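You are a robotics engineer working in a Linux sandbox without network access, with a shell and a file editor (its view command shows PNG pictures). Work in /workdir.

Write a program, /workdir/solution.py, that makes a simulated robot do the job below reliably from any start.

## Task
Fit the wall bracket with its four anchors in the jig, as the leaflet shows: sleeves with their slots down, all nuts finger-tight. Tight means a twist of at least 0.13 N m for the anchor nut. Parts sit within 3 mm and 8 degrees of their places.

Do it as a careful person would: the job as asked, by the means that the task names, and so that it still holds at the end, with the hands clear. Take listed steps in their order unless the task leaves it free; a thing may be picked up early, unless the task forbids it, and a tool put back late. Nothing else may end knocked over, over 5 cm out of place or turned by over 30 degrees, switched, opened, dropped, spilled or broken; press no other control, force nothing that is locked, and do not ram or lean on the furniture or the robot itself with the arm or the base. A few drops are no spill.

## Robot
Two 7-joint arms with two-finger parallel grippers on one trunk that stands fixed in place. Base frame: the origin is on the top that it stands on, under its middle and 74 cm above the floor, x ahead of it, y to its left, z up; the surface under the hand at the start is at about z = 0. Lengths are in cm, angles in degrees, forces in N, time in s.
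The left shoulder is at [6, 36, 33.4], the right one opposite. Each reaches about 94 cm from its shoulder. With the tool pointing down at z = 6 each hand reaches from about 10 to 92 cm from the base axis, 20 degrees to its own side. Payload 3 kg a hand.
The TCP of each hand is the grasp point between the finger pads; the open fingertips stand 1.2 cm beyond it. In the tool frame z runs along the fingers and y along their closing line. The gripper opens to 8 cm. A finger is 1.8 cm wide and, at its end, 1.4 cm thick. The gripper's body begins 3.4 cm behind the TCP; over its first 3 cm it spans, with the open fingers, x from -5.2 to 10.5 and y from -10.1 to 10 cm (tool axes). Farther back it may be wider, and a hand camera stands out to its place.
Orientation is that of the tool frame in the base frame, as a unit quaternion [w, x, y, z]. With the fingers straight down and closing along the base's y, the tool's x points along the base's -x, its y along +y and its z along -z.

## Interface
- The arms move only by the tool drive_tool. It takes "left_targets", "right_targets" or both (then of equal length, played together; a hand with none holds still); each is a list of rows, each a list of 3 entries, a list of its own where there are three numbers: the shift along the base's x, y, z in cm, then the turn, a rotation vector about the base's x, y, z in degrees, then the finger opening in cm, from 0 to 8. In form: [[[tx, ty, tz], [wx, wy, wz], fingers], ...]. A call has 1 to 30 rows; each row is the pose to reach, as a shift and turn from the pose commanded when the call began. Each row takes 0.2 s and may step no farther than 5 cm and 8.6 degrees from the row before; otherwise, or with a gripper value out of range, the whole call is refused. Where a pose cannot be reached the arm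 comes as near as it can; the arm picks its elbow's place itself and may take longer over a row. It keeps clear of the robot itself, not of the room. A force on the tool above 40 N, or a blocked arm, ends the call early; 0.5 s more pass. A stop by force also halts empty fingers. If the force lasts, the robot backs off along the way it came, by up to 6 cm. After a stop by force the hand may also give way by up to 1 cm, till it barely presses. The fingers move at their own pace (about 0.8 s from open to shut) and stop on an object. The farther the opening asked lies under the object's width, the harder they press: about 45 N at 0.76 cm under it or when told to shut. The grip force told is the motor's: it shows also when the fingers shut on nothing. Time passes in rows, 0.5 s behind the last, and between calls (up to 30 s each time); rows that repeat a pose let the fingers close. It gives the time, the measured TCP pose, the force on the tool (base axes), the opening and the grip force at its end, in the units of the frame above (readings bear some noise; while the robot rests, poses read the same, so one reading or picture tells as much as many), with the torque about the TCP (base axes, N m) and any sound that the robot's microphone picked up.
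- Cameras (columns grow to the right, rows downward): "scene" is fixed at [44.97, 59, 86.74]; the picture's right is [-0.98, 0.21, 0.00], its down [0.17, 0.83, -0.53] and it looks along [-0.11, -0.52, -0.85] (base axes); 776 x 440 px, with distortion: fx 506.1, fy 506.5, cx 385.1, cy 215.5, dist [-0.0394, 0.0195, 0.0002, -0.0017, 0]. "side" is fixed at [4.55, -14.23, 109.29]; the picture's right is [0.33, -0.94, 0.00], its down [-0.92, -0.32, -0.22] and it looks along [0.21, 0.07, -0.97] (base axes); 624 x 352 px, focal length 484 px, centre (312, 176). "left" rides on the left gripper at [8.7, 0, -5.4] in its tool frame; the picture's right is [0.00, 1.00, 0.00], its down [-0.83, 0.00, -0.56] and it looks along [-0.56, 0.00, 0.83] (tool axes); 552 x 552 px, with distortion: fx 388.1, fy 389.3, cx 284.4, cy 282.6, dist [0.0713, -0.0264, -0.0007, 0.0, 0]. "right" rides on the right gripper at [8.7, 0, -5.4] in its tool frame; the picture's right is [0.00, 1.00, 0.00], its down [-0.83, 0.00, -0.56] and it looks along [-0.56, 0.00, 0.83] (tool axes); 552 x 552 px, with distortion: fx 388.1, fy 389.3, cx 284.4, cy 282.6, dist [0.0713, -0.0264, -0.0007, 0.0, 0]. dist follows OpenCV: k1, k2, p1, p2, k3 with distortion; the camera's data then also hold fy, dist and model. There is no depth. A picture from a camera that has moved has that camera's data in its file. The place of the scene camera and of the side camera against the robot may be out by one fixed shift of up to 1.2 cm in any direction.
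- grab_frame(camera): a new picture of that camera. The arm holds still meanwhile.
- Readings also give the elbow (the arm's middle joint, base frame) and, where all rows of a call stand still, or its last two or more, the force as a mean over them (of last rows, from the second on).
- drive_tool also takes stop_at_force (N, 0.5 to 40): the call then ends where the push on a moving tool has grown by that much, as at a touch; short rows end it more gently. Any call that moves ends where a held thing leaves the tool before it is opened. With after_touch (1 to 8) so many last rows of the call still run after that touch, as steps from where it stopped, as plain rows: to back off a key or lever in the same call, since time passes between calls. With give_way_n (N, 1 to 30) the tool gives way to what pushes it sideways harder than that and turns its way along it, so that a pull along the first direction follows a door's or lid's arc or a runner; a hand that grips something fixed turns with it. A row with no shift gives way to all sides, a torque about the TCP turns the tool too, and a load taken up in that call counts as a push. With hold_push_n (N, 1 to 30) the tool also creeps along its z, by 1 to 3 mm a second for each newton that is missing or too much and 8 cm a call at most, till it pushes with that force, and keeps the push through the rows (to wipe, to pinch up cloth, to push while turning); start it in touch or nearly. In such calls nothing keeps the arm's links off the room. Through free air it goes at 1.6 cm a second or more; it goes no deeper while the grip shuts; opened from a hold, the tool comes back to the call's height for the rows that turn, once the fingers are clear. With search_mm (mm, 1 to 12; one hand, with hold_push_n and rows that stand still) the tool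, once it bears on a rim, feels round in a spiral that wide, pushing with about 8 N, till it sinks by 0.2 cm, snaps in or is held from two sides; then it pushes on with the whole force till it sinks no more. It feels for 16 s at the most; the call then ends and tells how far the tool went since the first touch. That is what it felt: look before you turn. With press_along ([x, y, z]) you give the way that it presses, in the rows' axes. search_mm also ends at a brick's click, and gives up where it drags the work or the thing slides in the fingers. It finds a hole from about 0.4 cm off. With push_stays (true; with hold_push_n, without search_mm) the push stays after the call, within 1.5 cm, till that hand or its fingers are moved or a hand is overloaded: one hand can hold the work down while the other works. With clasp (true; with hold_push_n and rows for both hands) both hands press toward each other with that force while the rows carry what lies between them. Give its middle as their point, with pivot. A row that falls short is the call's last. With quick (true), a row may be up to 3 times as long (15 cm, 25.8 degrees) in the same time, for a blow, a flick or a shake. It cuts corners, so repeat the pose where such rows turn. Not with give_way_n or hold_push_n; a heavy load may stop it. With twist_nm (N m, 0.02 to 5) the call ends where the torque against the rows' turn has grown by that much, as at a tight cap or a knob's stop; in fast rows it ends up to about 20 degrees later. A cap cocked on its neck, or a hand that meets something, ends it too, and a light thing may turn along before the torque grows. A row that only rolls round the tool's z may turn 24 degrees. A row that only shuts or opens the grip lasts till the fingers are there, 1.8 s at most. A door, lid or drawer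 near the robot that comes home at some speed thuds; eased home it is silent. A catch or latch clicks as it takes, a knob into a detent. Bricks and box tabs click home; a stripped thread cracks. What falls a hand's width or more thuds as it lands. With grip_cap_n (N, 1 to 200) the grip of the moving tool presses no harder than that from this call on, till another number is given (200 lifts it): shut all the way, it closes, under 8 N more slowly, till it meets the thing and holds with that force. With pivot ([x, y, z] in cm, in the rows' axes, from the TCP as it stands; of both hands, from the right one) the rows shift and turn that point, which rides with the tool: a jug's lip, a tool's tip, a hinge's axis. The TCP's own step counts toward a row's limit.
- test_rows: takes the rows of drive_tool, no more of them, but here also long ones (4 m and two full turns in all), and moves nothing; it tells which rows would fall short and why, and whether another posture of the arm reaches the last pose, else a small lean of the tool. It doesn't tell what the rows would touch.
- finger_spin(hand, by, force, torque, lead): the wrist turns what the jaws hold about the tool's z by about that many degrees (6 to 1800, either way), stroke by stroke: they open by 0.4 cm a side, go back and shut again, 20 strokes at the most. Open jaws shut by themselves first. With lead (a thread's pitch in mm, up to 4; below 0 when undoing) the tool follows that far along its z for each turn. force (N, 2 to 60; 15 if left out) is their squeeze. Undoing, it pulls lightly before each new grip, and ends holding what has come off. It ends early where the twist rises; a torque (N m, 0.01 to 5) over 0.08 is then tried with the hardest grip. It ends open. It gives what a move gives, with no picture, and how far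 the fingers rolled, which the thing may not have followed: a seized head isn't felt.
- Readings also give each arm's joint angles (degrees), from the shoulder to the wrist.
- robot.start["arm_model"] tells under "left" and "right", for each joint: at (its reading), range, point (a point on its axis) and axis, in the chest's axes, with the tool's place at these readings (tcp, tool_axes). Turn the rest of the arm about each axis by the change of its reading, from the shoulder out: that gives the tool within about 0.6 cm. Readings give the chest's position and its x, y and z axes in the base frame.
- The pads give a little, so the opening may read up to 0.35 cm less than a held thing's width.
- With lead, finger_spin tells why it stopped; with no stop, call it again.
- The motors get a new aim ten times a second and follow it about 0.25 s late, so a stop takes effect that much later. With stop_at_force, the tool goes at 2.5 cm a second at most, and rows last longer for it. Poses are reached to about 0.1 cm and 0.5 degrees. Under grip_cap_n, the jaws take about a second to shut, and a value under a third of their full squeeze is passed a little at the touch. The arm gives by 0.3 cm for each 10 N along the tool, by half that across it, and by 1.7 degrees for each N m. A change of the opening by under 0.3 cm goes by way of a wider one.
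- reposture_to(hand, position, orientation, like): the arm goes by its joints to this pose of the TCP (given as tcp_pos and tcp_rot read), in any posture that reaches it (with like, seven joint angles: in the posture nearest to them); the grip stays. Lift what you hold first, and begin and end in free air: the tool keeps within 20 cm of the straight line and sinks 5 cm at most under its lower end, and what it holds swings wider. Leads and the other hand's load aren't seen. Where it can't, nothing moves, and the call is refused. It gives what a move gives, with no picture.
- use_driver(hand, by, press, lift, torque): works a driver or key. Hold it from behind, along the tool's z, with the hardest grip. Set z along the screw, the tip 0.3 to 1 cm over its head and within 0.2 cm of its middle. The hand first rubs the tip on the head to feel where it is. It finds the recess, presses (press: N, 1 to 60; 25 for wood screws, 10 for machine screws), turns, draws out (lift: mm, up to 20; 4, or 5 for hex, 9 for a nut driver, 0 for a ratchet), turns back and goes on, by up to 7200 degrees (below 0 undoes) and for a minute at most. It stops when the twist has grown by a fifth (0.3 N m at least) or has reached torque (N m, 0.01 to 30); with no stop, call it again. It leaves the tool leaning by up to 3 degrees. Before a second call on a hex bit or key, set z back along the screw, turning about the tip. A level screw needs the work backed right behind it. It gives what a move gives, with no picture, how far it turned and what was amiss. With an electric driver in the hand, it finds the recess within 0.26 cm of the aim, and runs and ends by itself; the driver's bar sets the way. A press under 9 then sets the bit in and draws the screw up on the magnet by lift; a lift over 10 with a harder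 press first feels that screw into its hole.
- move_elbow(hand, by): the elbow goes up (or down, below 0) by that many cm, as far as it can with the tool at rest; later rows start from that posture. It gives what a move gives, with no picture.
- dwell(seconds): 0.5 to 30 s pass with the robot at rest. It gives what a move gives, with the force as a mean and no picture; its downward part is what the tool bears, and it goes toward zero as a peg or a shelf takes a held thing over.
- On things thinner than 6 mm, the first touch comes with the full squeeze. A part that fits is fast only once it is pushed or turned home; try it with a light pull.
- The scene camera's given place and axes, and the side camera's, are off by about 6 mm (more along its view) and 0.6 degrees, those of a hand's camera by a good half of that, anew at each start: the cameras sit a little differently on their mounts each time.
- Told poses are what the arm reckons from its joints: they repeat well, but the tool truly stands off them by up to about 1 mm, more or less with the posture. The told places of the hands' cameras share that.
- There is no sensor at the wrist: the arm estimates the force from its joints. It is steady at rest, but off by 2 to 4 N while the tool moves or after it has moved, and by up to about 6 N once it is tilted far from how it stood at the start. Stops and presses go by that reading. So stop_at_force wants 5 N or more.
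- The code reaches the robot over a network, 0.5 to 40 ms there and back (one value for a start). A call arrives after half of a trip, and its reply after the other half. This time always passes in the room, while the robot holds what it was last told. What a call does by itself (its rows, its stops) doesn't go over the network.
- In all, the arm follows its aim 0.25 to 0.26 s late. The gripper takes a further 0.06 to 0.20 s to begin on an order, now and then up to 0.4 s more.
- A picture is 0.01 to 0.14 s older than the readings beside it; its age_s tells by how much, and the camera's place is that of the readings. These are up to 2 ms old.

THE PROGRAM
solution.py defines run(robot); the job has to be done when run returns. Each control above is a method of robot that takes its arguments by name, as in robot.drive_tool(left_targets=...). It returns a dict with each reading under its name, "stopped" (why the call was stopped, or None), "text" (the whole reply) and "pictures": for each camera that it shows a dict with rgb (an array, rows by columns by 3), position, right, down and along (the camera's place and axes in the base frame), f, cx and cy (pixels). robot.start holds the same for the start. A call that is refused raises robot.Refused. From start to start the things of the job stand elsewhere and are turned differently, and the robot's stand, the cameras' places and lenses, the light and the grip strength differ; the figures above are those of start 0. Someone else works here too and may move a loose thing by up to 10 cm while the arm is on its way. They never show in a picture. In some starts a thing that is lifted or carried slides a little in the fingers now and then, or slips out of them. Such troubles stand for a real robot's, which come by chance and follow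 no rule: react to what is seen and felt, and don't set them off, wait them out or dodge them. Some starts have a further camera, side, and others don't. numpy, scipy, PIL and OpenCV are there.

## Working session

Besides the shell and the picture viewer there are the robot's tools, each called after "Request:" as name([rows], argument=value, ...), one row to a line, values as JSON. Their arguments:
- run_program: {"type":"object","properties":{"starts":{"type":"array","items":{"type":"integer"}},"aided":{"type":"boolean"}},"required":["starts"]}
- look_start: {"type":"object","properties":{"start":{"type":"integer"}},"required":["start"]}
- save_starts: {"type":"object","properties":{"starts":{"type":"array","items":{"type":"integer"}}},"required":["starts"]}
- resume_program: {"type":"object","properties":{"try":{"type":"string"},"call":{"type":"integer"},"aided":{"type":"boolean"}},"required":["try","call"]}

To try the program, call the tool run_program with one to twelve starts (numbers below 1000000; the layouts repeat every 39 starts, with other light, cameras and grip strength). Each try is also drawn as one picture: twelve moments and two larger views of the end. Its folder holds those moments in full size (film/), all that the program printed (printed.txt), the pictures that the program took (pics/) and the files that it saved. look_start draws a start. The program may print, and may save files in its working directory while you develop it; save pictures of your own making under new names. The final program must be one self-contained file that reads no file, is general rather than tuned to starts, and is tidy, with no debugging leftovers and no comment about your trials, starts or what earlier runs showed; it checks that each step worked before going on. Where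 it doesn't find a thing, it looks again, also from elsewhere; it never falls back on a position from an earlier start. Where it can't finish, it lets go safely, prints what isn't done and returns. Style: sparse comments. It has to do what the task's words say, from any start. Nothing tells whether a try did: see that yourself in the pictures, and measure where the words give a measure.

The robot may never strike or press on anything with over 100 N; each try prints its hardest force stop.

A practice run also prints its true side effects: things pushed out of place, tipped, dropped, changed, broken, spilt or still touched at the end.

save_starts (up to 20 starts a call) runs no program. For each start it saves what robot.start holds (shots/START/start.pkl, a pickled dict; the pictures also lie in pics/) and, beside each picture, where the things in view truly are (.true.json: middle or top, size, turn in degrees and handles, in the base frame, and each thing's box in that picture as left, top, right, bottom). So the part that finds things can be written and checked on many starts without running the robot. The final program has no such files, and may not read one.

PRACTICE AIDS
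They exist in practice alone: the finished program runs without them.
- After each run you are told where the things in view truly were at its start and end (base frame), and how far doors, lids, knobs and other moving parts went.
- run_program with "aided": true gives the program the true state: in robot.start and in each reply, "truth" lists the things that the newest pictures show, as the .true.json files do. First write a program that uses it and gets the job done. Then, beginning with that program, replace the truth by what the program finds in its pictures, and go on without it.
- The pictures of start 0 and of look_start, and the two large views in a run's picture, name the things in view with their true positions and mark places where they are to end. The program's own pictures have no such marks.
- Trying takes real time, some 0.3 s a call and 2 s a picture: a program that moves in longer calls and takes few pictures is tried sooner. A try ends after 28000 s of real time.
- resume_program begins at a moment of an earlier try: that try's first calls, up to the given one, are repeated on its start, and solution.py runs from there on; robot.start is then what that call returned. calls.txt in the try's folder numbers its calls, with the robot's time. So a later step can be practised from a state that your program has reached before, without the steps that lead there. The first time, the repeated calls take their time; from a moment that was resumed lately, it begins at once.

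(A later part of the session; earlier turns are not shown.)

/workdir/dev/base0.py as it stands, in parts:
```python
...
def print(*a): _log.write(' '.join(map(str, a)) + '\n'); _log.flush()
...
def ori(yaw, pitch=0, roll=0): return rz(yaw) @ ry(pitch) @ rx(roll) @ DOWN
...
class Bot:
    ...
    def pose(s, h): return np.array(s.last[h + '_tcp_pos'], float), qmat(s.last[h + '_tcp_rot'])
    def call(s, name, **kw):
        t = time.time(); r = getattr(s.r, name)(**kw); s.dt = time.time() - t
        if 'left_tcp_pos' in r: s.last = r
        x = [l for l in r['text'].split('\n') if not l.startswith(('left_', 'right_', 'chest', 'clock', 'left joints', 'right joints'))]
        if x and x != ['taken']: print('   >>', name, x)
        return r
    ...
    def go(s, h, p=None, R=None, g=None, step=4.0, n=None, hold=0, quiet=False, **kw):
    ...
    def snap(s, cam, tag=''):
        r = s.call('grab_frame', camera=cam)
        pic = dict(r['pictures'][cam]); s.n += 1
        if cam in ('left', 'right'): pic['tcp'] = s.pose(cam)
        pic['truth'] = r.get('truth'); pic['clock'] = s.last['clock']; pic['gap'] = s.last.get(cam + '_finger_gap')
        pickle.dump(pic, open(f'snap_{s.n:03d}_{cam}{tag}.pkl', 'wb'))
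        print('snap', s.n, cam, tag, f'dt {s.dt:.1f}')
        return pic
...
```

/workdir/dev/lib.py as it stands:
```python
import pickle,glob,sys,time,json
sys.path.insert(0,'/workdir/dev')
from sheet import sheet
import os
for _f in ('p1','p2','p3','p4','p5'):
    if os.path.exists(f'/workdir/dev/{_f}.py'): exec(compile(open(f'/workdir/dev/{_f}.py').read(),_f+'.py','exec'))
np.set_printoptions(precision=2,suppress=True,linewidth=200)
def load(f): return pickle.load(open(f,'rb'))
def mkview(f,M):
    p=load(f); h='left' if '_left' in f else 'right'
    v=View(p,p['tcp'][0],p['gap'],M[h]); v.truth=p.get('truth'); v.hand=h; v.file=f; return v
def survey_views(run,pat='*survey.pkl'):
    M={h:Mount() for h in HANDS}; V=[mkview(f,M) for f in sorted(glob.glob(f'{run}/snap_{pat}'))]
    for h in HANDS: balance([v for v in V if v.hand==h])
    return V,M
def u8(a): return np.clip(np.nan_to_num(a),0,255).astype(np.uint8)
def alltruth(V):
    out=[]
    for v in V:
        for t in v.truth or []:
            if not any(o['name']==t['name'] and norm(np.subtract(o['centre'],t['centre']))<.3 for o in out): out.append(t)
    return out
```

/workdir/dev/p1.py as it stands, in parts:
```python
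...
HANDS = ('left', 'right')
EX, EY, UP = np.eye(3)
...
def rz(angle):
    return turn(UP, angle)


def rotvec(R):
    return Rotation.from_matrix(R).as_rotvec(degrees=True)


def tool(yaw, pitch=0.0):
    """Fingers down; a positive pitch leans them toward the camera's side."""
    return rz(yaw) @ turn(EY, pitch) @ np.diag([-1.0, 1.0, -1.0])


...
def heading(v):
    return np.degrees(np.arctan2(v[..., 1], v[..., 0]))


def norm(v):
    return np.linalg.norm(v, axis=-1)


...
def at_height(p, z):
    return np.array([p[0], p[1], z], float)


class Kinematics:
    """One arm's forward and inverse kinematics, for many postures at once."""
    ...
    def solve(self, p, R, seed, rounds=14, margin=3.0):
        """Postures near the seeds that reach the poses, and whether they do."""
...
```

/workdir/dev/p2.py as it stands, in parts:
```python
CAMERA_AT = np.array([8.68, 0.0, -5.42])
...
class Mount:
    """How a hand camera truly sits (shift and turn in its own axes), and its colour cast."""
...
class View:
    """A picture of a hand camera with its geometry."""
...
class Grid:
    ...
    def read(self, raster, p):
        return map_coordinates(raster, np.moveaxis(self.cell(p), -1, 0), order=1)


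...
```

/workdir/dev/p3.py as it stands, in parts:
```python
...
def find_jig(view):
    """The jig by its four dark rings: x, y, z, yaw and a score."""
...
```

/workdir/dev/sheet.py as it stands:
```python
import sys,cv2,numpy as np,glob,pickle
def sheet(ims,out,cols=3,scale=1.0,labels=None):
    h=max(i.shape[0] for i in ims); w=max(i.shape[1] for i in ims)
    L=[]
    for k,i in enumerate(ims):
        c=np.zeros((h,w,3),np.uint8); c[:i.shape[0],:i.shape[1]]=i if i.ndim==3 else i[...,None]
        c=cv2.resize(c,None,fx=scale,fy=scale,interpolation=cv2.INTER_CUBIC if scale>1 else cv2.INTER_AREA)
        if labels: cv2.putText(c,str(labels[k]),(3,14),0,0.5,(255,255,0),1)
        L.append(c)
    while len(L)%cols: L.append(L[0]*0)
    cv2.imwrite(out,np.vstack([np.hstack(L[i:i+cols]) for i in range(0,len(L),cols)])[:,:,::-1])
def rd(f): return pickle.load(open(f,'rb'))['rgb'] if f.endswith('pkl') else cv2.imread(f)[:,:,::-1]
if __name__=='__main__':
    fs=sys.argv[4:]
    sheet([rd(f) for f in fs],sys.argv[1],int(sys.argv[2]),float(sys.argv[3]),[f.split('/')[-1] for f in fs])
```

```bash
cd /workdir/dev; cat > e7.py <<'E'
def run(robot):
    b = Bot(robot); S = robot.start
    for h in HANDS: b.cmd[h][2] = 8.0
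    K = {h: Kinematics(S['arm_model'][h], np.array(S['chest position']), np.array(S['chest axes'])) for h in HANDS}
    M = {h: Mount() for h in HANDS}
    rng = np.random.default_rng(int(abs(S['left_tcp_pos'][0] * 1000 + S['right_tcp_pos'][1] * 77777)))
    def ik(h, p, R):
        s = 1 if h == 'right' else -1
        az = heading(np.array(p) - K[h].base) * s
        seeds = [[az, 0, 0, 130, 0, 55, j7] for j7 in (-150, -45, 60)]
        q, ok = K[h].solve(np.tile(p, (3, 1)), np.tile(R, (3, 1, 1)), seeds, 30)
        i = np.argmin(np.where(ok, abs(q[:, 2]) + abs(q[:, 4]), 1e9)); return q[i]
    def repo(h, p, R):
        q = ik(h, p, R); x, y, z, w = Rotation.from_matrix(R).as_quat(); t0 = b.last['clock']
        try: r = b.call('reposture_to', hand=h, position=list(map(float, p)), orientation=[w, x, y, z], like=list(q))
        except robot.Refused as e: print('refused', p, e); return False
        b.cmd[h][:2] = b.pose(h)
        print('repo', h, np.round(q), r[h + '_joint angles'], 'err', np.round(b.pose(h)[0] - p, 2), np.round(rotvec(b.pose(h)[1] @ R.T), 2), 'T %.1f dt %.1f' % (r['clock'] - t0, b.dt))
        return True
    def view(h, tag):
        p = b.snap(h, tag); return View(p, p['tcp'][0], p['gap'], M[h])
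    def over(h, x, y, z, pitch):
        R = ori(0, pitch); return repo(h, np.array([x, y, z], float) - R @ CAMERA_AT, R)
    for h in HANDS: b.go(h, at_height(b.pose(h)[0], 38))
    park = {'left': ([31, 61, 42], ori(45)), 'right': ([31, -61, 42], ori(-45))}
    repo('right', *park['right'])
    over('left', 38, 4, 48, 34.3); jig, sc = find_jig(view('left', '_first')); print('jig', jig, sc)
    for h in HANDS:
        az = heading(jig[:3] - K[h].base); s = 1 if h == 'left' else -1
        for dy, pitch, z, back in ((-90, 0, 19, 0), (-20, 0, 19, 0), (50, 0, 19, 0), (110, 0, 19, 0), (170, 0, 19, 0), (0, 35, 18, 1), (90, 30, 24, 1), (0, -15, 16, -2)):
            yaw = az + s * dy; R = ori(yaw, pitch)
            if repo(h, at_height(jig, z) + back * 6 * (rz(yaw) @ EX), R): view(h, '_cal')
        Y = [y for y in jig[1] + np.arange(-48, 49, 16) if y * s > -1 + (h == 'right') * 2 * 1e-9 + (h == 'right') * 2][::s]
        for x, pitch, ys in ((41, 27, Y), (24, 34.3, Y[::-1])):
            for y in ys:
                if over(h, x, y, 40, pitch): view(h, '_survey')
        repo(h, *park[h])
    br = [t for t in S['truth'] if 'bracket' in t['name']]
    if br and abs(br[0]['centre'][1] + 8.4) < .2 and jig[1] > 15:
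        h = 'right'; repo(h, [45, -8, 36], ori(0))
        for tag, cam, yaw, pitch in (('a', [45, 22, 41], 90, 112), ('b', [30, 14, 30], 120, 130)):
            R = ori(yaw, pitch)
            if repo('left', np.array(cam, float) - R @ CAMERA_AT, R):
                for y in (0, 90, -90, -170):
                    repo(h, [45, -8, 36], ori(y)); p = b.snap('left', '_hand'); pickle.dump(b.pose(h), open(f'other_{b.n:03d}.pkl', 'wb'))
        repo('left', *park['left'])
        repo(h, [40, -30, 25], ori(0)); b.go(h, g=2.4)
        for pitch, roll in ((0, 0), (20, 0), (35, 0), (45, 0), (55, 0), (65, 0), (75, 0), (-15, 0), (-25, 0), (-35, 0), (-45, 0), (0, 20), (0, 35), (60, 15), (60, -15), (-35, 25), (-35, -25)):
            R = ori(0, pitch, roll); a = R @ np.array([[x, y, z] for x, y, z in itertools.product((-5.2, 10.5), (-3, 3), (-3.4,))] + [[x, y, -3.4] for x in (-3.2, 3.2) for y in (-10, 10)] + [[x, y, 1.2] for x in (-.9, .9) for y in (-2.6, 2.6)]).T
            z = -a[2].min(); b.go(h, [40, -30, 16], R, quiet=True); b.go(h, [40, -30, z + 1.2], hold=2, quiet=True)
            r = b.go(h, [40, -30, z - 4], step=.25, stop_at_force=6, quiet=True)
            print('touch', pitch, roll, 'model %.2f' % z, b.pose(h)[0], r[h + '_ft_force'], r[h + '_wrist_torque'], r['stopped'] and r['stopped'][:40])
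            b.go(h, [40, -30, 16], quiet=True)
        return
    hard = [(16.9, 35.1), (16, 41), (15, 43), (19, 36), (15, 26), (18, 33), (19.2, 37.9), (15.6, 45.9)]
    out = []; t0 = time.time(); h = 'left'; repo(h, [40, 36, 25], ori(0, 40))
    while time.time() - t0 < 100:
        p = np.r_[hard[rng.integers(len(hard))], rng.choice([5.3, 5.8, 7, 10])]
        yaw = heading(p - K[h].base) + rng.uniform(-45, 45); pitch = rng.uniform(40, 85); R = ori(yaw, pitch)
        p = p - rng.choice([0, .6]) * R[:, 2]
        q, ok = K[h].solve(p[None], R[None], [-yaw, 20, 0, 150, 0, 60, 0], 30, 0)
        if not ok.any(): continue
        p0, R0 = b.pose(h); m = p - 8 * R[:, 2]
        try: r = robot.test_rows(**{h + '_targets': [[list(a - p0), list(rotvec(R @ R0.T)), 3.0] for a in (m, p)]})
        except robot.Refused as e: print('refused', e); continue
        out.append((h, p, yaw, pitch, r['text']))
    pickle.dump((out, 0), open('reach.pkl', 'wb'))
E
cat base0.py p1.py p2.py p3.py e7.py > ../solution.py; python3 -c "
import ast;ast.parse(open('/workdir/solution.py').read())"
```

```text
(no output)
```

Request:
run_program(starts=[81,82,88,92,97,98,110,111,114,115], aided=true)

```text
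start 81: the program crashed; ended at 1107 s after 1110 calls; force stops 1, the hardest at 40 N; side effects: none; picture: runs/009_start81/film.png
truly, at the start (base frame, cm): wall bracket middle [42.6, -8.4, 2.3], turned -77.0 degrees; anchor bolt middle [20.0, 49.1, 5.9], turned -78.0 degrees; slotted sleeve middle [47.7, 26.3, 3.0], turned 11.0 degrees; anchor washer middle [15.7, 7.6, 2.1], turned -86.0 degrees; anchor bolt middle [20.7, 44.1, 5.9], turned -61.0 degrees; slotted sleeve middle [18.0, 24.9, 3.0], turned -108.0 degrees; anchor washer middle [16.1, 2.6, 2.1], turned -86.0 degrees; anchor bolt middle [21.4, 39.2, 5.9], turned -94.0 degrees; slotted sleeve middle [35.0, 48.9, 3.0], turned -57.0 degrees; anchor washer middle [16.5, -2.4, 2.1], turned -86.0 degrees; anchor bolt middle [22.1, 34.2, 5.9], turned -49.0 degrees; slotted sleeve middle [47.6, 13.2, 3.0], turned 118.0 degrees; anchor washer middle [16.9, -7.4, 2.1], turned -86.0 degrees; anchor nut middle [30.9, 6.3, 0.8], turned 165.0 degrees; anchor nut middle [23.4, -20.2, 0.5], turned -166.0 degrees; anchor nut middle [22.4, 8.7, 0.5], turned -77.0 degrees
truly, at the end (base frame, cm): wall bracket middle [42.6, -8.4, 2.3], turned -77.0 degrees; anchor bolt middle [20.0, 49.1, 5.9], turned -78.0 degrees; slotted sleeve middle [47.7, 26.3, 3.0], turned 11.0 degrees; anchor washer middle [15.7, 7.6, 2.1], turned -86.0 degrees; anchor bolt middle [20.7, 44.1, 5.9], turned -61.0 degrees; slotted sleeve middle [18.0, 24.9, 3.0], turned -108.0 degrees; anchor washer middle [16.1, 2.6, 2.1], turned -86.0 degrees; anchor bolt middle [21.4, 39.2, 5.9], turned -94.0 degrees; slotted sleeve middle [35.0, 48.9, 3.0], turned -57.0 degrees; anchor washer middle [16.5, -2.4, 2.1], turned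 -86.0 degrees; anchor bolt middle [22.1, 34.2, 5.9], turned -49.0 degrees; slotted sleeve middle [47.6, 13.2, 3.0], turned 118.0 degrees; anchor washer middle [16.9, -7.4, 2.1], turned -86.0 degrees; anchor nut middle [30.9, 6.3, 0.8], turned 165.0 degrees; anchor nut middle [23.4, -20.2, 0.5], turned -166.0 degrees; anchor nut middle [22.4, 8.7, 0.5], turned -77.0 degrees
^^^^^^^^^^^^^^^^^^^^^^^^^^^^^^^^^^^^^^^^^^^^^^^^^^^^^^^
  File "solution.py", line 36, in go
    return s.go(h, p, R, g, step, hold=hold, **kw)
           ~~~~^^^^^^^^^^^^^^^^^^^^^^^^^^^^^^^^^^^
  File "solution.py", line 36, in go
    return s.go(h, p, R, g, step, hold=hold, **kw)
           ~~~~^^^^^^^^^^^^^^^^^^^^^^^^^^^^^^^^^^^
  File "solution.py", line 36, in go
    return s.go(h, p, R, g, step, hold=hold, **kw)
           ~~~~^^^^^^^^^^^^^^^^^^^^^^^^^^^^^^^^^^^
  [Previous line repeated 981 more times]
  File "solution.py", line 35, in go
    s.go(h, (p + p0) / 2, Rot.from_rotvec(Rot.from_matrix(R @ R0.T).as_rotvec() / 2).as_matrix() @ R0, g, step)
    ~~~~^^^^^^^^^^^^^^^^^^^^^^^^^^^^^^^^^^^^^^^^^^^^^^^^^^^^^^^^^^^^^^^^^^^^^^^^^^^^^^^^^^^^^^^^^^^^^^^^^^^^^^^
  File "solution.py", line 37, in go
    r = s.call('drive_tool', **{h + '_targets': rows}, **kw)
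  File "solution.py", line 20, in call
    t = time.time(); r = getattr(s.r, name)(**kw); s.dt = time.time() - t
                         ~~~~~~~~~~~~~~~~~~^^^^^^
    ~~~~~~~~~^^^^^^^^^^^^^^^^^^^^^^^^^^^^^^^^^^^^^^^^^^^^^^^^^^^^^^^^^^^^^^^^^^^^^^^^^^^^^^^^^^^^
    for chunk in iterable:
                 ^^^^^^^^
    yield from _iterencode_dict(o, _current_indent_level)
    yield from chunks
    yield from chunks
    yield from chunks
    yield from chunks
    yield buf + _floatstr(value)
                ~~~~~~~~~^^^^^^^
RecursionError: maximum recursion depth exceeded

start 82: the program ran to its end; ended at 100 s after 361 calls; force stops 0; side effects: none; picture: runs/009_start82/film.png
truly, at the start (base frame, cm): wall bracket middle [46.6, -12.0, 2.3], turned 97.0 degrees; anchor bolt middle [24.9, 47.5, 5.9], turned -93.0 degrees; slotted sleeve middle [44.9, 54.1, 3.0], turned 91.0 degrees; anchor washer middle [16.6, 5.9, 2.1], turned -54.0 degrees; anchor bolt middle [24.3, 42.5, 5.9], turned -76.0 degrees; slotted sleeve middle [35.6, 31.3, 0.8], turned -73.0 degrees; anchor washer middle [19.5, 1.9, 2.1], turned -54.0 degrees; anchor bolt middle [23.7, 37.6, 5.9], turned -109.0 degrees; slotted sleeve middle [15.6, 45.9, 3.0], turned 138.0 degrees; anchor washer middle [22.4, -2.2, 2.1], turned -54.0 degrees; anchor bolt middle [23.1, 32.6, 5.9], turned -64.0 degrees; slotted sleeve middle [40.5, 34.9, 3.0], turned 41.0 degrees; anchor washer middle [25.4, -6.2, 2.1], turned -54.0 degrees; anchor nut middle [40.7, 29.2, 0.5], turned 24.0 degrees; anchor nut middle [19.4, -20.8, 0.5], turned 164.0 degrees; anchor nut middle [37.2, -13.7, 0.5], turned -42.0 degrees
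truly, at the end (base frame, cm): wall bracket middle [46.6, -12.0, 2.3], turned 97.0 degrees; anchor bolt middle [24.9, 47.5, 5.9], turned -93.0 degrees; slotted sleeve middle [44.9, 54.1, 3.0], turned 91.0 degrees; anchor washer middle [16.6, 5.9, 2.1], turned -54.0 degrees; anchor bolt middle [24.3, 42.5, 5.9], turned -76.0 degrees; slotted sleeve middle [35.6, 31.3, 0.8], turned -73.0 degrees; anchor washer middle [19.5, 1.9, 2.1], turned -54.0 degrees; anchor bolt middle [23.7, 37.6, 5.9], turned -109.0 degrees; slotted sleeve middle [15.6, 45.9, 3.0], turned 138.0 degrees; anchor washer middle [22.4, -2.2, 2.1], turned -54.0 degrees; anchor bolt middle [23.1, 32.6, 5.9], turned -64.0 degrees; slotted sleeve middle [40.5, 34.9, 3.0], turned 41.0 degrees; anchor washer middle [25.4, -6.2, 2.1], turned -54.0 degrees; anchor nut middle [40.7, 29.2, 0.5], turned 24.0 degrees; anchor nut middle [19.4, -20.8, 0.5], turned 164.0 degrees; anchor nut middle [37.2, -13.7, 0.5], turned -42.0 degrees

start 88: the program ran to its end; ended at 114 s after 336 calls; force stops 0; side effects: none; picture: runs/009_start88/film.png
truly, at the start (base frame, cm): wall bracket middle [42.5, -8.4, 2.3], turned -178.0 degrees; anchor bolt middle [18.8, 26.1, 5.9], turned -121.0 degrees; slotted sleeve middle [37.4, 41.6, 0.8], turned 82.0 degrees; anchor washer middle [22.5, -7.4, 2.1], turned -104.0 degrees; anchor bolt middle [15.9, 22.0, 5.9], turned -104.0 degrees; slotted sleeve middle [28.9, 13.3, 4.2], turned 171.0 degrees; anchor washer middle [21.3, -12.2, 2.1], turned -104.0 degrees; anchor bolt middle [13.1, 17.9, 5.9], turned -137.0 degrees; slotted sleeve middle [40.6, 32.3, 3.0], turned -124.0 degrees; anchor washer middle [20.1, -17.1, 2.1], turned -104.0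 degrees; anchor bolt middle [10.2, 13.8, 5.9], turned -92.0 degrees; slotted sleeve middle [33.1, 11.0, 4.2], turned 0.0 degrees; anchor washer middle [18.9, -21.9, 2.1], turned -104.0 degrees; anchor nut middle [43.8, -24.0, 0.5], turned 156.0 degrees; anchor nut middle [31.4, 4.8, 1.7], turned -41.0 degrees; anchor nut middle [54.1, -19.6, 0.5], turned 81.0 degrees
truly, at the end (base frame, cm): wall bracket middle [42.5, -8.4, 2.3], turned -178.0 degrees; anchor bolt middle [18.8, 26.1, 5.9], turned -121.0 degrees; slotted sleeve middle [37.4, 41.6, 0.8], turned 82.0 degrees; anchor washer middle [22.5, -7.4, 2.1], turned -104.0 degrees; anchor bolt middle [15.9, 22.0, 5.9], turned -104.0 degrees; slotted sleeve middle [28.9, 13.3, 4.2], turned 171.0 degrees; anchor washer middle [21.3, -12.2, 2.1], turned -104.0 degrees; anchor bolt middle [13.1, 17.9, 5.9], turned -137.0 degrees; slotted sleeve middle [40.6, 32.3, 3.0], turned -124.0 degrees; anchor washer middle [20.1, -17.1, 2.1], turned -104.0 degrees; anchor bolt middle [10.2, 13.8, 5.9], turned -92.0 degrees; slotted sleeve middle [33.1, 11.0, 4.2], turned 0.0 degrees; anchor washer middle [18.9, -21.9, 2.1], turned -104.0 degrees; anchor nut middle [43.8, -24.0, 0.5], turned 156.0 degrees; anchor nut middle [31.4, 4.8, 1.7], turned -41.0 degrees; anchor nut middle [54.1, -19.6, 0.5], turned 81.0 degrees

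start 92: the program ran to its end; ended at 97 s after 350 calls; force stops 0; side effects: none; picture: runs/009_start92/film.png
truly, at the start (base frame, cm): wall bracket middle [41.1, -2.7, 2.3], turned -156.0 degrees; anchor bolt middle [25.3, 52.7, 5.9], turned -78.0 degrees; slotted sleeve middle [17.2, 46.6, 3.0], turned 60.0 degrees; anchor washer middle [20.6, -2.0, 2.1], turned -79.0 degrees; anchor bolt middle [26.0, 47.7, 5.9], turned -61.0 degrees; slotted sleeve middle [21.5, 28.6, 3.0], turned 173.0 degrees; anchor washer middle [21.5, -6.9, 2.1], turned -79.0 degrees; anchor bolt middle [26.7, 42.8, 5.9], turned -94.0 degrees; slotted sleeve middle [17.8, 55.6, 3.0], turned 169.0 degrees; anchor washer middle [22.4, -11.8, 2.1], turned -79.0 degrees; anchor bolt middle [27.3, 37.8, 5.9], turned -49.0 degrees; slotted sleeve middle [39.5, 17.9, 3.0], turned -116.0 degrees; anchor washer middle [23.4, -16.7, 2.1], turned -79.0 degrees; anchor nut middle [24.8, 25.7, 1.0], turned 85.0 degrees; anchor nut middle [15.1, 15.7, 0.5], turned -39.0 degrees; anchor nut middle [21.0, 16.6, 0.5], turned -56.0 degrees
truly, at the end (base frame, cm): wall bracket middle [41.1, -2.7, 2.3], turned -156.0 degrees; anchor bolt middle [25.3, 52.7, 5.9], turned -78.0 degrees; slotted sleeve middle [17.2, 46.6, 3.0], turned 60.0 degrees; anchor washer middle [20.6, -2.0, 2.1], turned -79.0 degrees; anchor bolt middle [26.0, 47.7, 5.9], turned -61.0 degrees; slotted sleeve middle [21.5, 28.6, 3.0], turned 173.0 degrees; anchor washer middle [21.5, -6.9, 2.1], turned -79.0 degrees; anchor bolt middle [26.7, 42.8, 5.9], turned -94.0 degrees; slotted sleeve middle [17.8, 55.6, 3.0], turned 169.0 degrees; anchor washer middle [22.4, -11.8, 2.1], turned -79.0 degrees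; anchor bolt middle [27.3, 37.8, 5.9], turned -49.0 degrees; slotted sleeve middle [39.5, 17.9, 3.0], turned -116.0 degrees; anchor washer middle [23.4, -16.7, 2.1], turned -79.0 degrees; anchor nut middle [24.8, 25.7, 1.0], turned 85.0 degrees; anchor nut middle [15.1, 15.7, 0.5], turned -39.0 degrees; anchor nut middle [21.0, 16.6, 0.5], turned -56.0 degrees

start 97: the program ran to its end; ended at 107 s after 330 calls; force stops 0; side effects: none; picture: runs/009_start97/film.png
truly, at the start (base frame, cm): wall bracket middle [42.3, -43.3, 2.3], turned -65.0 degrees; anchor bolt middle [19.6, 20.8, 5.9], turned -118.0 degrees; slotted sleeve middle [32.2, -6.7, 4.2], turned 56.0 degrees; anchor washer middle [22.9, -32.2, 2.1], turned -86.0 degrees; anchor bolt middle [17.0, 16.6, 5.9], turned -101.0 degrees; slotted sleeve middle [26.2, 0.1, 3.0], turned -127.0 degrees; anchor washer middle [23.3, -37.2, 2.1], turned -86.0 degrees; anchor bolt middle [14.3, 12.4, 5.9], turned -134.0 degrees; slotted sleeve middle [20.5, -4.1, 3.0], turned 6.0 degrees; anchor washer middle [23.6, -42.2, 2.1], turned -86.0 degrees; anchor bolt middle [11.6, 8.2, 5.9], turned -89.0 degrees; slotted sleeve middle [16.9, -3.5, 3.0], turned 45.0 degrees; anchor washer middle [24.0, -47.1, 2.1], turned -86.0 degrees; anchor nut middle [32.8, -14.8, 1.7], turned 148.0 degrees; anchor nut middle [22.1, -10.5, 0.5], turned 123.0 degrees; anchor nut middle [17.4, -13.2, 0.5], turned -153.0 degrees
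truly, at the end (base frame, cm): wall bracket middle [42.3, -43.3, 2.3], turned -65.0 degrees; anchor bolt middle [19.6, 20.8, 5.9], turned -118.0 degrees; slotted sleeve middle [32.2, -6.7, 4.2], turned 56.0 degrees; anchor washer middle [22.9, -32.2, 2.1], turned -86.0 degrees; anchor bolt middle [17.0, 16.6, 5.9], turned -101.0 degrees; slotted sleeve middle [26.2, 0.1, 3.0], turned -127.0 degrees; anchor washer middle [23.3, -37.2, 2.1], turned -86.0 degrees; anchor bolt middle [14.3, 12.4, 5.9], turned -134.0 degrees; slotted sleeve middle [20.5, -4.1, 3.0], turned 6.0 degrees; anchor washer middle [23.6, -42.2, 2.1], turned -86.0 degrees; anchor bolt middle [11.6, 8.2, 5.9], turned -89.0 degrees; slotted sleeve middle [16.9, -3.5, 3.0], turned 45.0 degrees; anchor washer middle [24.0, -47.1, 2.1], turned -86.0 degrees; anchor nut middle [32.8, -14.8, 1.7], turned 148.0 degrees; anchor nut middle [22.1, -10.5, 0.5], turned 123.0 degrees; anchor nut middle [17.4, -13.2, 0.5], turned -153.0 degrees

start 98: the program ran to its end; ended at 108 s after 346 calls; force stops 0; side effects: none; picture: runs/009_start98/film.png
truly, at the start (base frame, cm): wall bracket middle [53.5, -20.9, 2.3], turned -27.0 degrees; anchor bolt middle [23.4, 38.0, 5.9], turned -113.0 degrees; slotted sleeve middle [40.7, 39.6, 3.0], turned -122.0 degrees; anchor washer middle [21.2, -12.5, 2.1], turned -82.0 degrees; anchor bolt middle [21.2, 33.5, 5.9], turned -96.0 degrees; slotted sleeve middle [41.6, 22.2, 0.8], turned 101.0 degrees; anchor washer middle [21.9, -17.4, 2.1], turned -82.0 degrees; anchor bolt middle [18.9, 29.1, 5.9], turned -129.0 degrees; slotted sleeve middle [30.5, 48.2, 3.0], turned 133.0 degrees; anchor washer middle [22.6, -22.4, 2.1], turned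 -82.0 degrees; anchor bolt middle [16.7, 24.6, 5.9], turned -84.0 degrees; slotted sleeve middle [22.5, 4.0, 3.0], turned -65.0 degrees; anchor washer middle [23.3, -27.3, 2.1], turned -82.0 degrees; anchor nut middle [52.1, -9.0, 0.5], turned -134.0 degrees; anchor nut middle [36.5, -19.5, 0.5], turned -3.0 degrees; anchor nut middle [20.8, 10.4, 0.5], turned -132.0 degrees
truly, at the end (base frame, cm): wall bracket middle [53.5, -20.9, 2.3], turned -27.0 degrees; anchor bolt middle [23.4, 38.0, 5.9], turned -113.0 degrees; slotted sleeve middle [40.7, 39.6, 3.0], turned -122.0 degrees; anchor washer middle [21.2, -12.5, 2.1], turned -82.0 degrees; anchor bolt middle [21.2, 33.5, 5.9], turned -96.0 degrees; slotted sleeve middle [41.6, 22.2, 0.8], turned 101.0 degrees; anchor washer middle [21.9, -17.4, 2.1], turned -82.0 degrees; anchor bolt middle [18.9, 29.1, 5.9], turned -129.0 degrees; slotted sleeve middle [30.5, 48.2, 3.0], turned 133.0 degrees; anchor washer middle [22.6, -22.4, 2.1], turned -82.0 degrees; anchor bolt middle [16.7, 24.6, 5.9], turned -84.0 degrees; slotted sleeve middle [22.5, 4.0, 3.0], turned -65.0 degrees; anchor washer middle [23.3, -27.3, 2.1], turned -82.0 degrees; anchor nut middle [52.1, -9.0, 0.5], turned -134.0 degrees; anchor nut middle [36.5, -19.5, 0.5], turned -3.0 degrees; anchor nut middle [20.8, 10.4, 0.5], turned -132.0 degrees

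start 110: the program ran to its end; ended at 102 s after 350 calls; force stops 0; side effects: none; picture: runs/009_start110/film.png
truly, at the start (base frame, cm): wall bracket middle [44.5, -17.0, 2.3], turned -1.0 degrees; anchor bolt middle [21.3, 41.7, 5.9], turned -70.0 degrees; slotted sleeve middle [44.7, 40.7, 0.8], turned -66.0 degrees; anchor washer middle [27.7, -9.2, 2.1], turned -77.0 degrees; anchor bolt middle [22.7, 36.9, 5.9], turned -53.0 degrees; slotted sleeve middle [45.9, 27.3, 3.0], turned 128.0 degrees; anchor washer middle [28.9, -14.1, 2.1], turned -77.0 degrees; anchor bolt middle [24.1, 32.1, 5.9], turned -86.0 degrees; slotted sleeve middle [23.0, 48.6, 3.0], turned 57.0 degrees; anchor washer middle [30.0, -19.0, 2.1], turned -77.0 degrees; anchor bolt middle [25.5, 27.3, 5.9], turned -41.0 degrees; slotted sleeve middle [32.9, 7.3, 4.2], turned 117.0 degrees; anchor washer middle [31.2, -23.8, 2.1], turned -77.0 degrees; anchor nut middle [20.0, 7.7, 0.5], turned -53.0 degrees; anchor nut middle [1.9, -10.7, 0.5], turned -78.0 degrees; anchor nut middle [35.1, -31.6, 0.5], turned 72.0 degrees
truly, at the end (base frame, cm): wall bracket middle [44.5, -17.0, 2.3], turned -1.0 degrees; anchor bolt middle [21.3, 41.7, 5.9], turned -70.0 degrees; slotted sleeve middle [44.7, 40.7, 0.8], turned -66.0 degrees; anchor washer middle [27.7, -9.2, 2.1], turned -77.0 degrees; anchor bolt middle [22.7, 36.9, 5.9], turned -53.0 degrees; slotted sleeve middle [45.9, 27.3, 3.0], turned 128.0 degrees; anchor washer middle [28.9, -14.1, 2.1], turned -77.0 degrees; anchor bolt middle [24.1, 32.1, 5.9], turned -86.0 degrees; slotted sleeve middle [23.0, 48.6, 3.0], turned 57.0 degrees; anchor washer middle [30.0, -19.0, 2.1], turned -77.0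 degrees; anchor bolt middle [25.5, 27.3, 5.9], turned -41.0 degrees; slotted sleeve middle [32.9, 7.3, 4.2], turned 117.0 degrees; anchor nut middle [20.0, 7.7, 0.5], turned -53.0 degrees; anchor nut middle [1.9, -10.7, 0.5], turned -78.0 degrees; anchor nut middle [23.7, -15.0, 1.7], turned -133.0 degrees; sleeve board middle [37.8, 29.5, 1.4], turned -99.0 degrees

start 111: the program ran to its end; ended at 107 s after 339 calls; force stops 0; side effects: none; picture: runs/009_start111/film.png
truly, at the start (base frame, cm): wall bracket middle [41.7, -27.1, 2.3], turned 176.0 degrees; anchor bolt middle [17.2, 15.1, 5.9], turned -101.0 degrees; slotted sleeve middle [47.6, 2.9, 3.0], turned 27.0 degrees; anchor washer middle [28.6, -29.6, 2.1], turned -88.0 degrees; anchor bolt middle [15.9, 10.3, 5.9], turned -84.0 degrees; slotted sleeve middle [32.9, -8.3, 4.2], turned 66.0 degrees; anchor washer middle [28.8, -34.6, 2.1], turned -88.0 degrees; anchor bolt middle [14.7, 5.5, 5.9], turned -117.0 degrees; slotted sleeve middle [43.7, 24.6, 3.0], turned -163.0 degrees; anchor washer middle [29.0, -39.6, 2.1], turned -88.0 degrees; anchor bolt middle [13.4, 0.6, 5.9], turned -72.0 degrees; slotted sleeve middle [38.8, 14.3, 0.8], turned 88.0 degrees; anchor washer middle [29.2, -44.6, 2.1], turned -88.0 degrees; anchor nut middle [39.9, -52.5, 0.5], turned 115.0 degrees; anchor nut middle [18.3, -8.8, 0.5], turned -51.0 degrees; anchor nut middle [22.3, -15.5, 0.5], turned 140.0 degrees
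truly, at the end (base frame, cm): wall bracket middle [41.7, -27.1, 2.3], turned 176.0 degrees; anchor bolt middle [17.2, 15.1, 5.9], turned -101.0 degrees; slotted sleeve middle [47.6, 2.9, 3.0], turned 27.0 degrees; anchor washer middle [28.6, -29.6, 2.1], turned -88.0 degrees; anchor bolt middle [15.9, 10.3, 5.9], turned -84.0 degrees; slotted sleeve middle [32.9, -8.3, 4.2], turned 66.0 degrees; anchor washer middle [28.8, -34.6, 2.1], turned -88.0 degrees; anchor bolt middle [14.7, 5.5, 5.9], turned -117.0 degrees; slotted sleeve middle [43.7, 24.6, 3.0], turned -163.0 degrees; anchor washer middle [29.0, -39.6, 2.1], turned -88.0 degrees; anchor bolt middle [13.4, 0.6, 5.9], turned -72.0 degrees; slotted sleeve middle [38.8, 14.3, 0.8], turned 88.0 degrees; anchor washer middle [29.2, -44.6, 2.1], turned -88.0 degrees; anchor nut middle [39.9, -52.5, 0.5], turned 115.0 degrees; anchor nut middle [18.3, -8.8, 0.5], turned -51.0 degrees; anchor nut middle [22.3, -15.5, 0.5], turned 140.0 degrees

start 114: the program ran to its end; ended at 100 s after 358 calls; force stops 0; side effects: none; picture: runs/009_start114/film.png
truly, at the start (base frame, cm): wall bracket middle [41.6, -32.4, 2.3], turned -13.0 degrees; anchor bolt middle [12.8, 21.3, 5.9], turned -51.0 degrees; slotted sleeve middle [22.0, -0.1, 3.0], turned 104.0 degrees; anchor washer middle [23.5, -32.0, 2.1], turned -73.0 degrees; anchor bolt middle [15.7, 17.2, 5.9], turned -34.0 degrees; slotted sleeve middle [35.8, 8.6, 0.8], turned 89.0 degrees; anchor washer middle [25.0, -36.8, 2.1], turned -73.0 degrees; anchor bolt middle [18.6, 13.2, 5.9], turned -67.0 degrees; slotted sleeve middle [42.1, 27.1, 3.0], turned -163.0 degrees; anchor washer middle [26.5, -41.5, 2.1], turned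 -73.0 degrees; anchor bolt middle [21.4, 9.1, 5.9], turned -22.0 degrees; slotted sleeve middle [27.7, -19.8, 4.2], turned 103.0 degrees; anchor washer middle [28.0, -46.3, 2.1], turned -73.0 degrees; anchor nut middle [29.8, -1.7, 1.0], turned 95.0 degrees; anchor nut middle [30.6, -11.7, 1.7], turned -93.0 degrees; anchor nut middle [19.0, -4.8, 0.5], turned -61.0 degrees
truly, at the end (base frame, cm): wall bracket middle [41.6, -32.4, 2.3], turned -13.0 degrees; anchor bolt middle [12.8, 21.3, 5.9], turned -51.0 degrees; slotted sleeve middle [22.0, -0.1, 3.0], turned 104.0 degrees; anchor washer middle [23.5, -32.0, 2.1], turned -73.0 degrees; anchor bolt middle [15.7, 17.2, 5.9], turned -34.0 degrees; slotted sleeve middle [35.8, 8.6, 0.8], turned 89.0 degrees; anchor washer middle [25.0, -36.8, 2.1], turned -73.0 degrees; anchor bolt middle [18.6, 13.2, 5.9], turned -67.0 degrees; slotted sleeve middle [42.1, 27.1, 3.0], turned -163.0 degrees; anchor washer middle [26.5, -41.5, 2.1], turned -73.0 degrees; anchor bolt middle [21.4, 9.1, 5.9], turned -22.0 degrees; slotted sleeve middle [27.7, -19.8, 4.2], turned 103.0 degrees; anchor washer middle [28.0, -46.3, 2.1], turned -73.0 degrees; anchor nut middle [29.8, -1.7, 1.0], turned 95.0 degrees; anchor nut middle [30.6, -11.7, 1.7], turned -93.0 degrees; anchor nut middle [19.0, -4.8, 0.5], turned -61.0 degrees

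start 115: the program ran to its end; ended at 100 s after 373 calls; force stops 0; side effects: none; picture: runs/009_start115/film.png
truly, at the start (base frame, cm): wall bracket middle [51.3, -29.9, 2.3], turned 164.0 degrees; anchor bolt middle [24.6, 30.4, 5.9], turned -117.0 degrees; slotted sleeve middle [28.3, 38.6, 3.0], turned -171.0 degrees; anchor washer middle [29.1, -20.0, 2.1], turned -90.0 degrees; anchor bolt middle [22.1, 26.1, 5.9], turned -100.0 degrees; slotted sleeve middle [39.3, 38.8, 0.8], turned -171.0 degrees; anchor washer middle [29.1, -25.0, 2.1], turned -90.0 degrees; anchor bolt middle [19.5, 21.9, 5.9], turned -133.0 degrees; slotted sleeve middle [48.1, -5.1, 3.0], turned -99.0 degrees; anchor washer middle [29.1, -30.0, 2.1], turned -90.0 degrees; anchor bolt middle [16.9, 17.6, 5.9], turned -88.0 degrees; slotted sleeve middle [27.2, -12.7, 3.0], turned 87.0 degrees; anchor washer middle [29.1, -35.0, 2.1], turned -90.0 degrees; anchor nut middle [30.0, 0.3, 1.7], turned 101.0 degrees; anchor nut middle [35.2, -32.1, 0.5], turned -62.0 degrees; anchor nut middle [17.8, -16.5, 0.5], turned 128.0 degrees
truly, at the end (base frame, cm): wall bracket middle [51.3, -29.9, 2.3], turned 164.0 degrees; anchor bolt middle [24.6, 30.4, 5.9], turned -117.0 degrees; slotted sleeve middle [28.3, 38.6, 3.0], turned -171.0 degrees; anchor washer middle [29.1, -20.0, 2.1], turned -90.0 degrees; anchor bolt middle [22.1, 26.1, 5.9], turned -100.0 degrees; slotted sleeve middle [39.3, 38.8, 0.8], turned -171.0 degrees; anchor washer middle [29.1, -25.0, 2.1], turned -90.0 degrees; anchor bolt middle [19.5, 21.9, 5.9], turned -133.0 degrees; slotted sleeve middle [48.1, -5.1, 3.0], turned -99.0 degrees; anchor washer middle [29.1, -30.0,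 2.1], turned -90.0 degrees; anchor bolt middle [16.9, 17.6, 5.9], turned -88.0 degrees; slotted sleeve middle [27.2, -12.7, 3.0], turned 87.0 degrees; anchor washer middle [29.1, -35.0, 2.1], turned -90.0 degrees; anchor nut middle [30.0, 0.3, 1.7], turned 101.0 degrees; anchor nut middle [35.2, -32.1, 0.5], turned -62.0 degrees; anchor nut middle [17.8, -16.5, 0.5], turned 128.0 degrees
```

```bash
cd /workdir; grep "^touch\|refused" runs/009_start81/log.txt | cut -c1-200; grep -n ">>" runs/009_start81/log.txt | cut -c1-200 | sed -n '8,12p'; grep -h "refused" runs/009_*/log.txt | cut -c1-230 | sed 's/[-0-9. ]\+/ /g' | sort | uniq -c; cd dev; cat > t.py <<'E'
from lib import *
import collections
D=[]
for f in glob.glob('../runs/009_*/reach.pkl'): D+=load(f)[0]
ok=np.array(['fall short' not in d[4] for d in D]); alt=np.array(['another posture' in d[4] for d in D]); print(len(D),ok.mean(),alt.mean())
p=np.array([d[1] for d in D]); R=np.array([tool(d[2],d[3]) for d in D])
why=[d[4].split('(row')[-1].split(';')[0] for d in D]; print(collections.Counter(w[3:] for w,o in zip(why,ok) if not o).most_common(5))
body=np.array(['body' in w for w in why])
def W(P): return p[:,None]+np.einsum('nij,kj->nki',R,np.array(P,float))
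def col(w): return np.hypot(w[...,0]-6.5,w[...,1]-36).min(1)
fb=col(W([[0,y,-5.3] for y in np.linspace(-6.2,6.2,5)]))-14.1; fw=col(W([[0,0,z] for z in (-12,-17.5)]))-16.6; w=W([[7,0,-5.4]]); fc=col(w)+.13*np.clip(w[:,0,2]-10,0,10)-12.8; ft=col(W([[0,0,0]]))
for nm,f,oth in (('body',fb,(fw>1)&(fc>1)),('cam',fc,(fb>1)&(fw>1)),('tcp',ft-10,(fb>1)&(fw>1)&(fc>1))):
    print(nm,' '.join(f"{a}:{(ok|alt)[s].sum()}/{s.sum()}" for a in np.arange(-3,4,.5) for s in [oth&(f>a)&(f<=a+.5)&(ok|alt|body)] if s.any()))
for q in [(16.9, 35.1), (16, 41), (15, 43)]:
    s=np.where((norm(p[:,:2]-q)<.7)&(p[:,2]<6.4)&ok)[0]; print(q,sorted([(int(D[i][3]),int(D[i][2]),round(float(norm(p[i,:2]-q)),1)) for i in s])[:14])
E
python3 t.py; cd ..; python3 dev/sheet.py /tmp/a.png 4 0.7 runs/009_start81/snap_*hand.pkl
```

```text
refused [22.13246469 24.82874416 16.        ] it found no way there; nothing moved
touch 0 0 model 1.20 [ 39.99 -29.99   1.25] [1.4, -1.3, 2.2] [0.15, -0.02, -0.04] stopped in row 7 (right hand): the force
touch 20 0 model 1.44 [ 40.08 -30.     1.52] [0.5, 0.4, 0.0] [-0.08, -0.33, 0.06] stopped in row 6 (right hand): the force
touch 35 0 model 1.50 [ 39.96 -29.99   1.55] [2.3, -0.8, 1.0] [0.11, -0.05, -0.06] stopped in row 7 (right hand): the force
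touch 45 0 model 1.48 [ 40.03 -30.01   1.56] [0.1, -0.1, 0.9] [-0.08, -0.28, -0.11] stopped in row 7 (right hand): the force
touch 55 0 model 2.31 [ 39.95 -29.94   1.74] [-0.2, -0.5, 0.4] [0.12, -0.31, -0.16] stopped in row 9 (right hand): the force
touch 65 0 model 3.28 [ 39.97 -30.03   2.83] [0.8, -0.8, -0.5] [0.21, -0.22, -0.13] stopped in row 9 (right hand): the force
touch 75 0 model 4.14 [ 40.02 -29.99   3.93] [0.8, 1.5, 0.6] [-0.01, -0.35, 0.1] stopped in row 8 (right hand): the force
touch -15 0 model 1.39 [ 39.97 -29.99   1.46] [1.9, -1.4, 2.9] [0.13, 0.27, -0.03] stopped in row 7 (right hand): the force
touch -25 0 model 1.47 [ 40.   -30.05   1.53] [2.2, -0.4, 3.9] [-0.11, 0.39, -0.08] stopped in row 6 (right hand): the force
104:   >> drive_tool ["stopped in row 7 (right hand): the force on the tool changed by as much as was asked; the commanded pose now lies on the row's line, as far along as the tool got"]
106:   >> drive_tool ['stops so far: 1, the hardest at 40 N', 'stopped in row 6 (right hand): the force on the tool passed its limit at 40 N (the readings are from after the stop); the commanded pose 
108:   >> drive_tool ['stops so far: 1, the hardest at 40 N']
109:   >> drive_tool ['stops so far: 1, the hardest at 40 N']
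110:   >> drive_tool ["right hand out of reach, approached as far as the arm can: row 1 (row 1: the arm would meet the robot's body; short by 2.5 cm and 0.0 degrees)", 'stops so far: 1, the hardest at
      3 refused [ ] it found no way there; nothing moved
2533 0.6146861429135413 0.0
[(" the arm would meet the robot's body", 954), (' joint 4 at its end (1 is at the shoulder)', 22)]
body -1.5:0/15 -1.0:0/31 -0.5:0/66 0.0:2/85 0.5:16/145 1.0:55/171 1.5:173/230 2.0:201/213 2.5:202/202 3.0:163/163 3.5:185/185
cam -2.0:4/4 -1.5:15/15 -1.0:39/40 -0.5:68/76 0.0:88/96 0.5:108/121 1.0:118/144 1.5:124/146 2.0:135/156 2.5:140/180 3.0:137/157 3.5:134/154
tcp 0.0:9/21 0.5:27/48 1.0:84/111 1.5:106/133 2.0:147/179 2.5:100/120 3.0:435/462 3.5:216/235
(16.9, 35.1) [(46, -9, 0.4), (46, 0, 0.4), (47, -3, 0.4), (47, -2, 0.4), (51, 4, 0.5), (52, -4, 0.5), (52, 6, 0.5), (52, 8, 0.5), (53, -5, 0.5), (53, 0, 0.5), (54, -8, 0.5), (54, -4, 0.0), (54, -1, 0.0), (57, -4, 0.0)]
(16, 41) [(47, 22, 0.4), (47, 26, 0.0), (47, 35, 0.0), (47, 43, 0.4), (48, 33, 0.0), (49, 35, 0.0), (50, 13, 0.5), (50, 18, 0.5), (50, 29, 0.0), (50, 35, 0.0), (52, 14, 0.5), (54, 40, 0.5), (55, 15, 0.5), (55, 28, 0.5)]
(15, 43) [(45, 21, 0.4), (45, 26, 0.4), (45, 46, 0.4), (46, 39, 0.0), (46, 47, 0.0), (47, 46, 0.0), (47, 49, 0.4), (47, 59, 0.4), (48, 48, 0.0), (49, 19, 0.5), (50, 35, 0.5), (51, 44, 0.5), (51, 56, 0.5), (52, 58, 0.5)]
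```

```bash
cd /workdir; sed -n '105,111p' runs/009_start81/log.txt | cut -c1-420; grep -n "" runs/009_start81/calls.txt | sed -n '126,134p' | cut -c1-200; cd dev; cat > t.py <<'E'
from lib import *
from scipy.optimize import minimize
D=[]
for f in glob.glob('../runs/00[89]_*/reach.pkl'): D+=load(f)[0]
ok=np.array(['fall short' not in d[4] or 'another posture' in d[4] for d in D])
p=np.array([d[1] for d in D]); R=np.array([tool(d[2],d[3]) for d in D])
def W(P): return p[:,None]+np.einsum('nij,kj->nki',R,np.array(P,float))
def feats(x):
    out=[]
    for k,P in enumerate(([[0,y,x[0]] for y in (-2,0,2)],[[0,y,x[1]] for y in np.linspace(-x[2],x[2],7)],[[0,0,z] for z in np.linspace(-12,x[3],3)],[[x[4],0,-5.4]])):
        w=W(P); taper=x[12]*np.clip(w[...,2]-x[13],0,10)/10
        out.append((np.hypot(w[...,0]-6-x[5],abs(w[...,1])-36)+taper).min(1)-x[6+k])
        out.append(np.sqrt((w[...,0]-x[14])**2+w[...,1]**2+np.maximum(w[...,2]-x[11],0)**2).min(1)-x[6+k]+x[10])
    return np.array(out).T
def loss(x,T):
    m=feats(x).min(1); pr=.003+.92/(1+np.exp(-np.clip(m/T,-30,30))); return -np.log(np.where(ok,pr,1-pr)).sum()
x=np.array([-1,-4.5,6.2,-17.5,6.5,.5,11,14.1,16.6,12.5,5.5,8,1.3,10,.5])
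for T in (.6,.25): x=minimize(loss,x,args=(T,),method='Powell',options=dict(maxfev=2500)).x; print(x,loss(x,T))
F=feats(x); m=F.min(1)
for a,b in((-99,-1),(-1,-.5),(-.5,0),(0,.5),(.5,1),(1,2),(2,99)):
    s=(m>a)&(m<=b); print(a,b,s.sum(),'%.2f'%ok[s].mean(),np.bincount(F[s].argmin(1),minlength=8))
E
python3 t.py
```

```text
touch -15 0 model 1.39 [ 39.97 -29.99   1.46] [1.9, -1.4, 2.9] [0.13, 0.27, -0.03] stopped in row 7 (right hand): the force
   >> drive_tool ['stops so far: 1, the hardest at 40 N', 'stopped in row 6 (right hand): the force on the tool passed its limit at 40 N (the readings are from after the stop); the commanded pose is now the measured one']
touch -25 0 model 1.47 [ 40.   -30.05   1.53] [2.2, -0.4, 3.9] [-0.11, 0.39, -0.08] stopped in row 6 (right hand): the force
   >> drive_tool ['stops so far: 1, the hardest at 40 N']
   >> drive_tool ['stops so far: 1, the hardest at 40 N']
   >> drive_tool ["right hand out of reach, approached as far as the arm can: row 1 (row 1: the arm would meet the robot's body; short by 2.5 cm and 0.0 degrees)", 'stops so far: 1, the hardest at 40 N']
   >> drive_tool ["right hand out of reach, approached as far as the arm can: row 2 (row 2: the arm would meet the robot's body; short by 0.4 cm and 0.0 degrees)", 'stops so far: 1, the hardest at 40 N']
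126:126 209.9 s drive_tool
127:127 210.8 s drive_tool
128:128 211.7 s drive_tool
129:129 212.6 s drive_tool
130:130 213.5 s drive_tool
131:131 214.4 s drive_tool
132:132 215.3 s drive_tool
133:133 216.3 s drive_tool
134:134 217.2 s drive_tool
[ -5.19  -3.28   6.36 -16.61   9.96   0.49  11.    13.46  17.48   9.51   4.98   6.07   1.68  10.58   0.35] 1459.1217041969014
[ -4.28  -2.44   6.11 -15.96   9.34   0.44  14.17  12.83  17.25   9.76   4.41   5.12   1.76  10.73   0.61] 1363.7532585294182
-99 -1 2697 0.01 [   7    0 1561   69  785   75  184   16]
-1 -0.5 402 0.05 [  5   0 304  32  31   8  20   2]
-0.5 0 499 0.24 [  5   1 348  47  51  13  27   7]
0 0.5 461 0.69 [  4   3 360  36  26   9  19   4]
0.5 1 395 0.86 [  3   0 321  18  14  11  25   3]
1 2 730 0.92 [ 20   4 533  55  42  21  47   8]
2 99 1122 0.95 [ 40  18 705 156  86  37  46  34]
```

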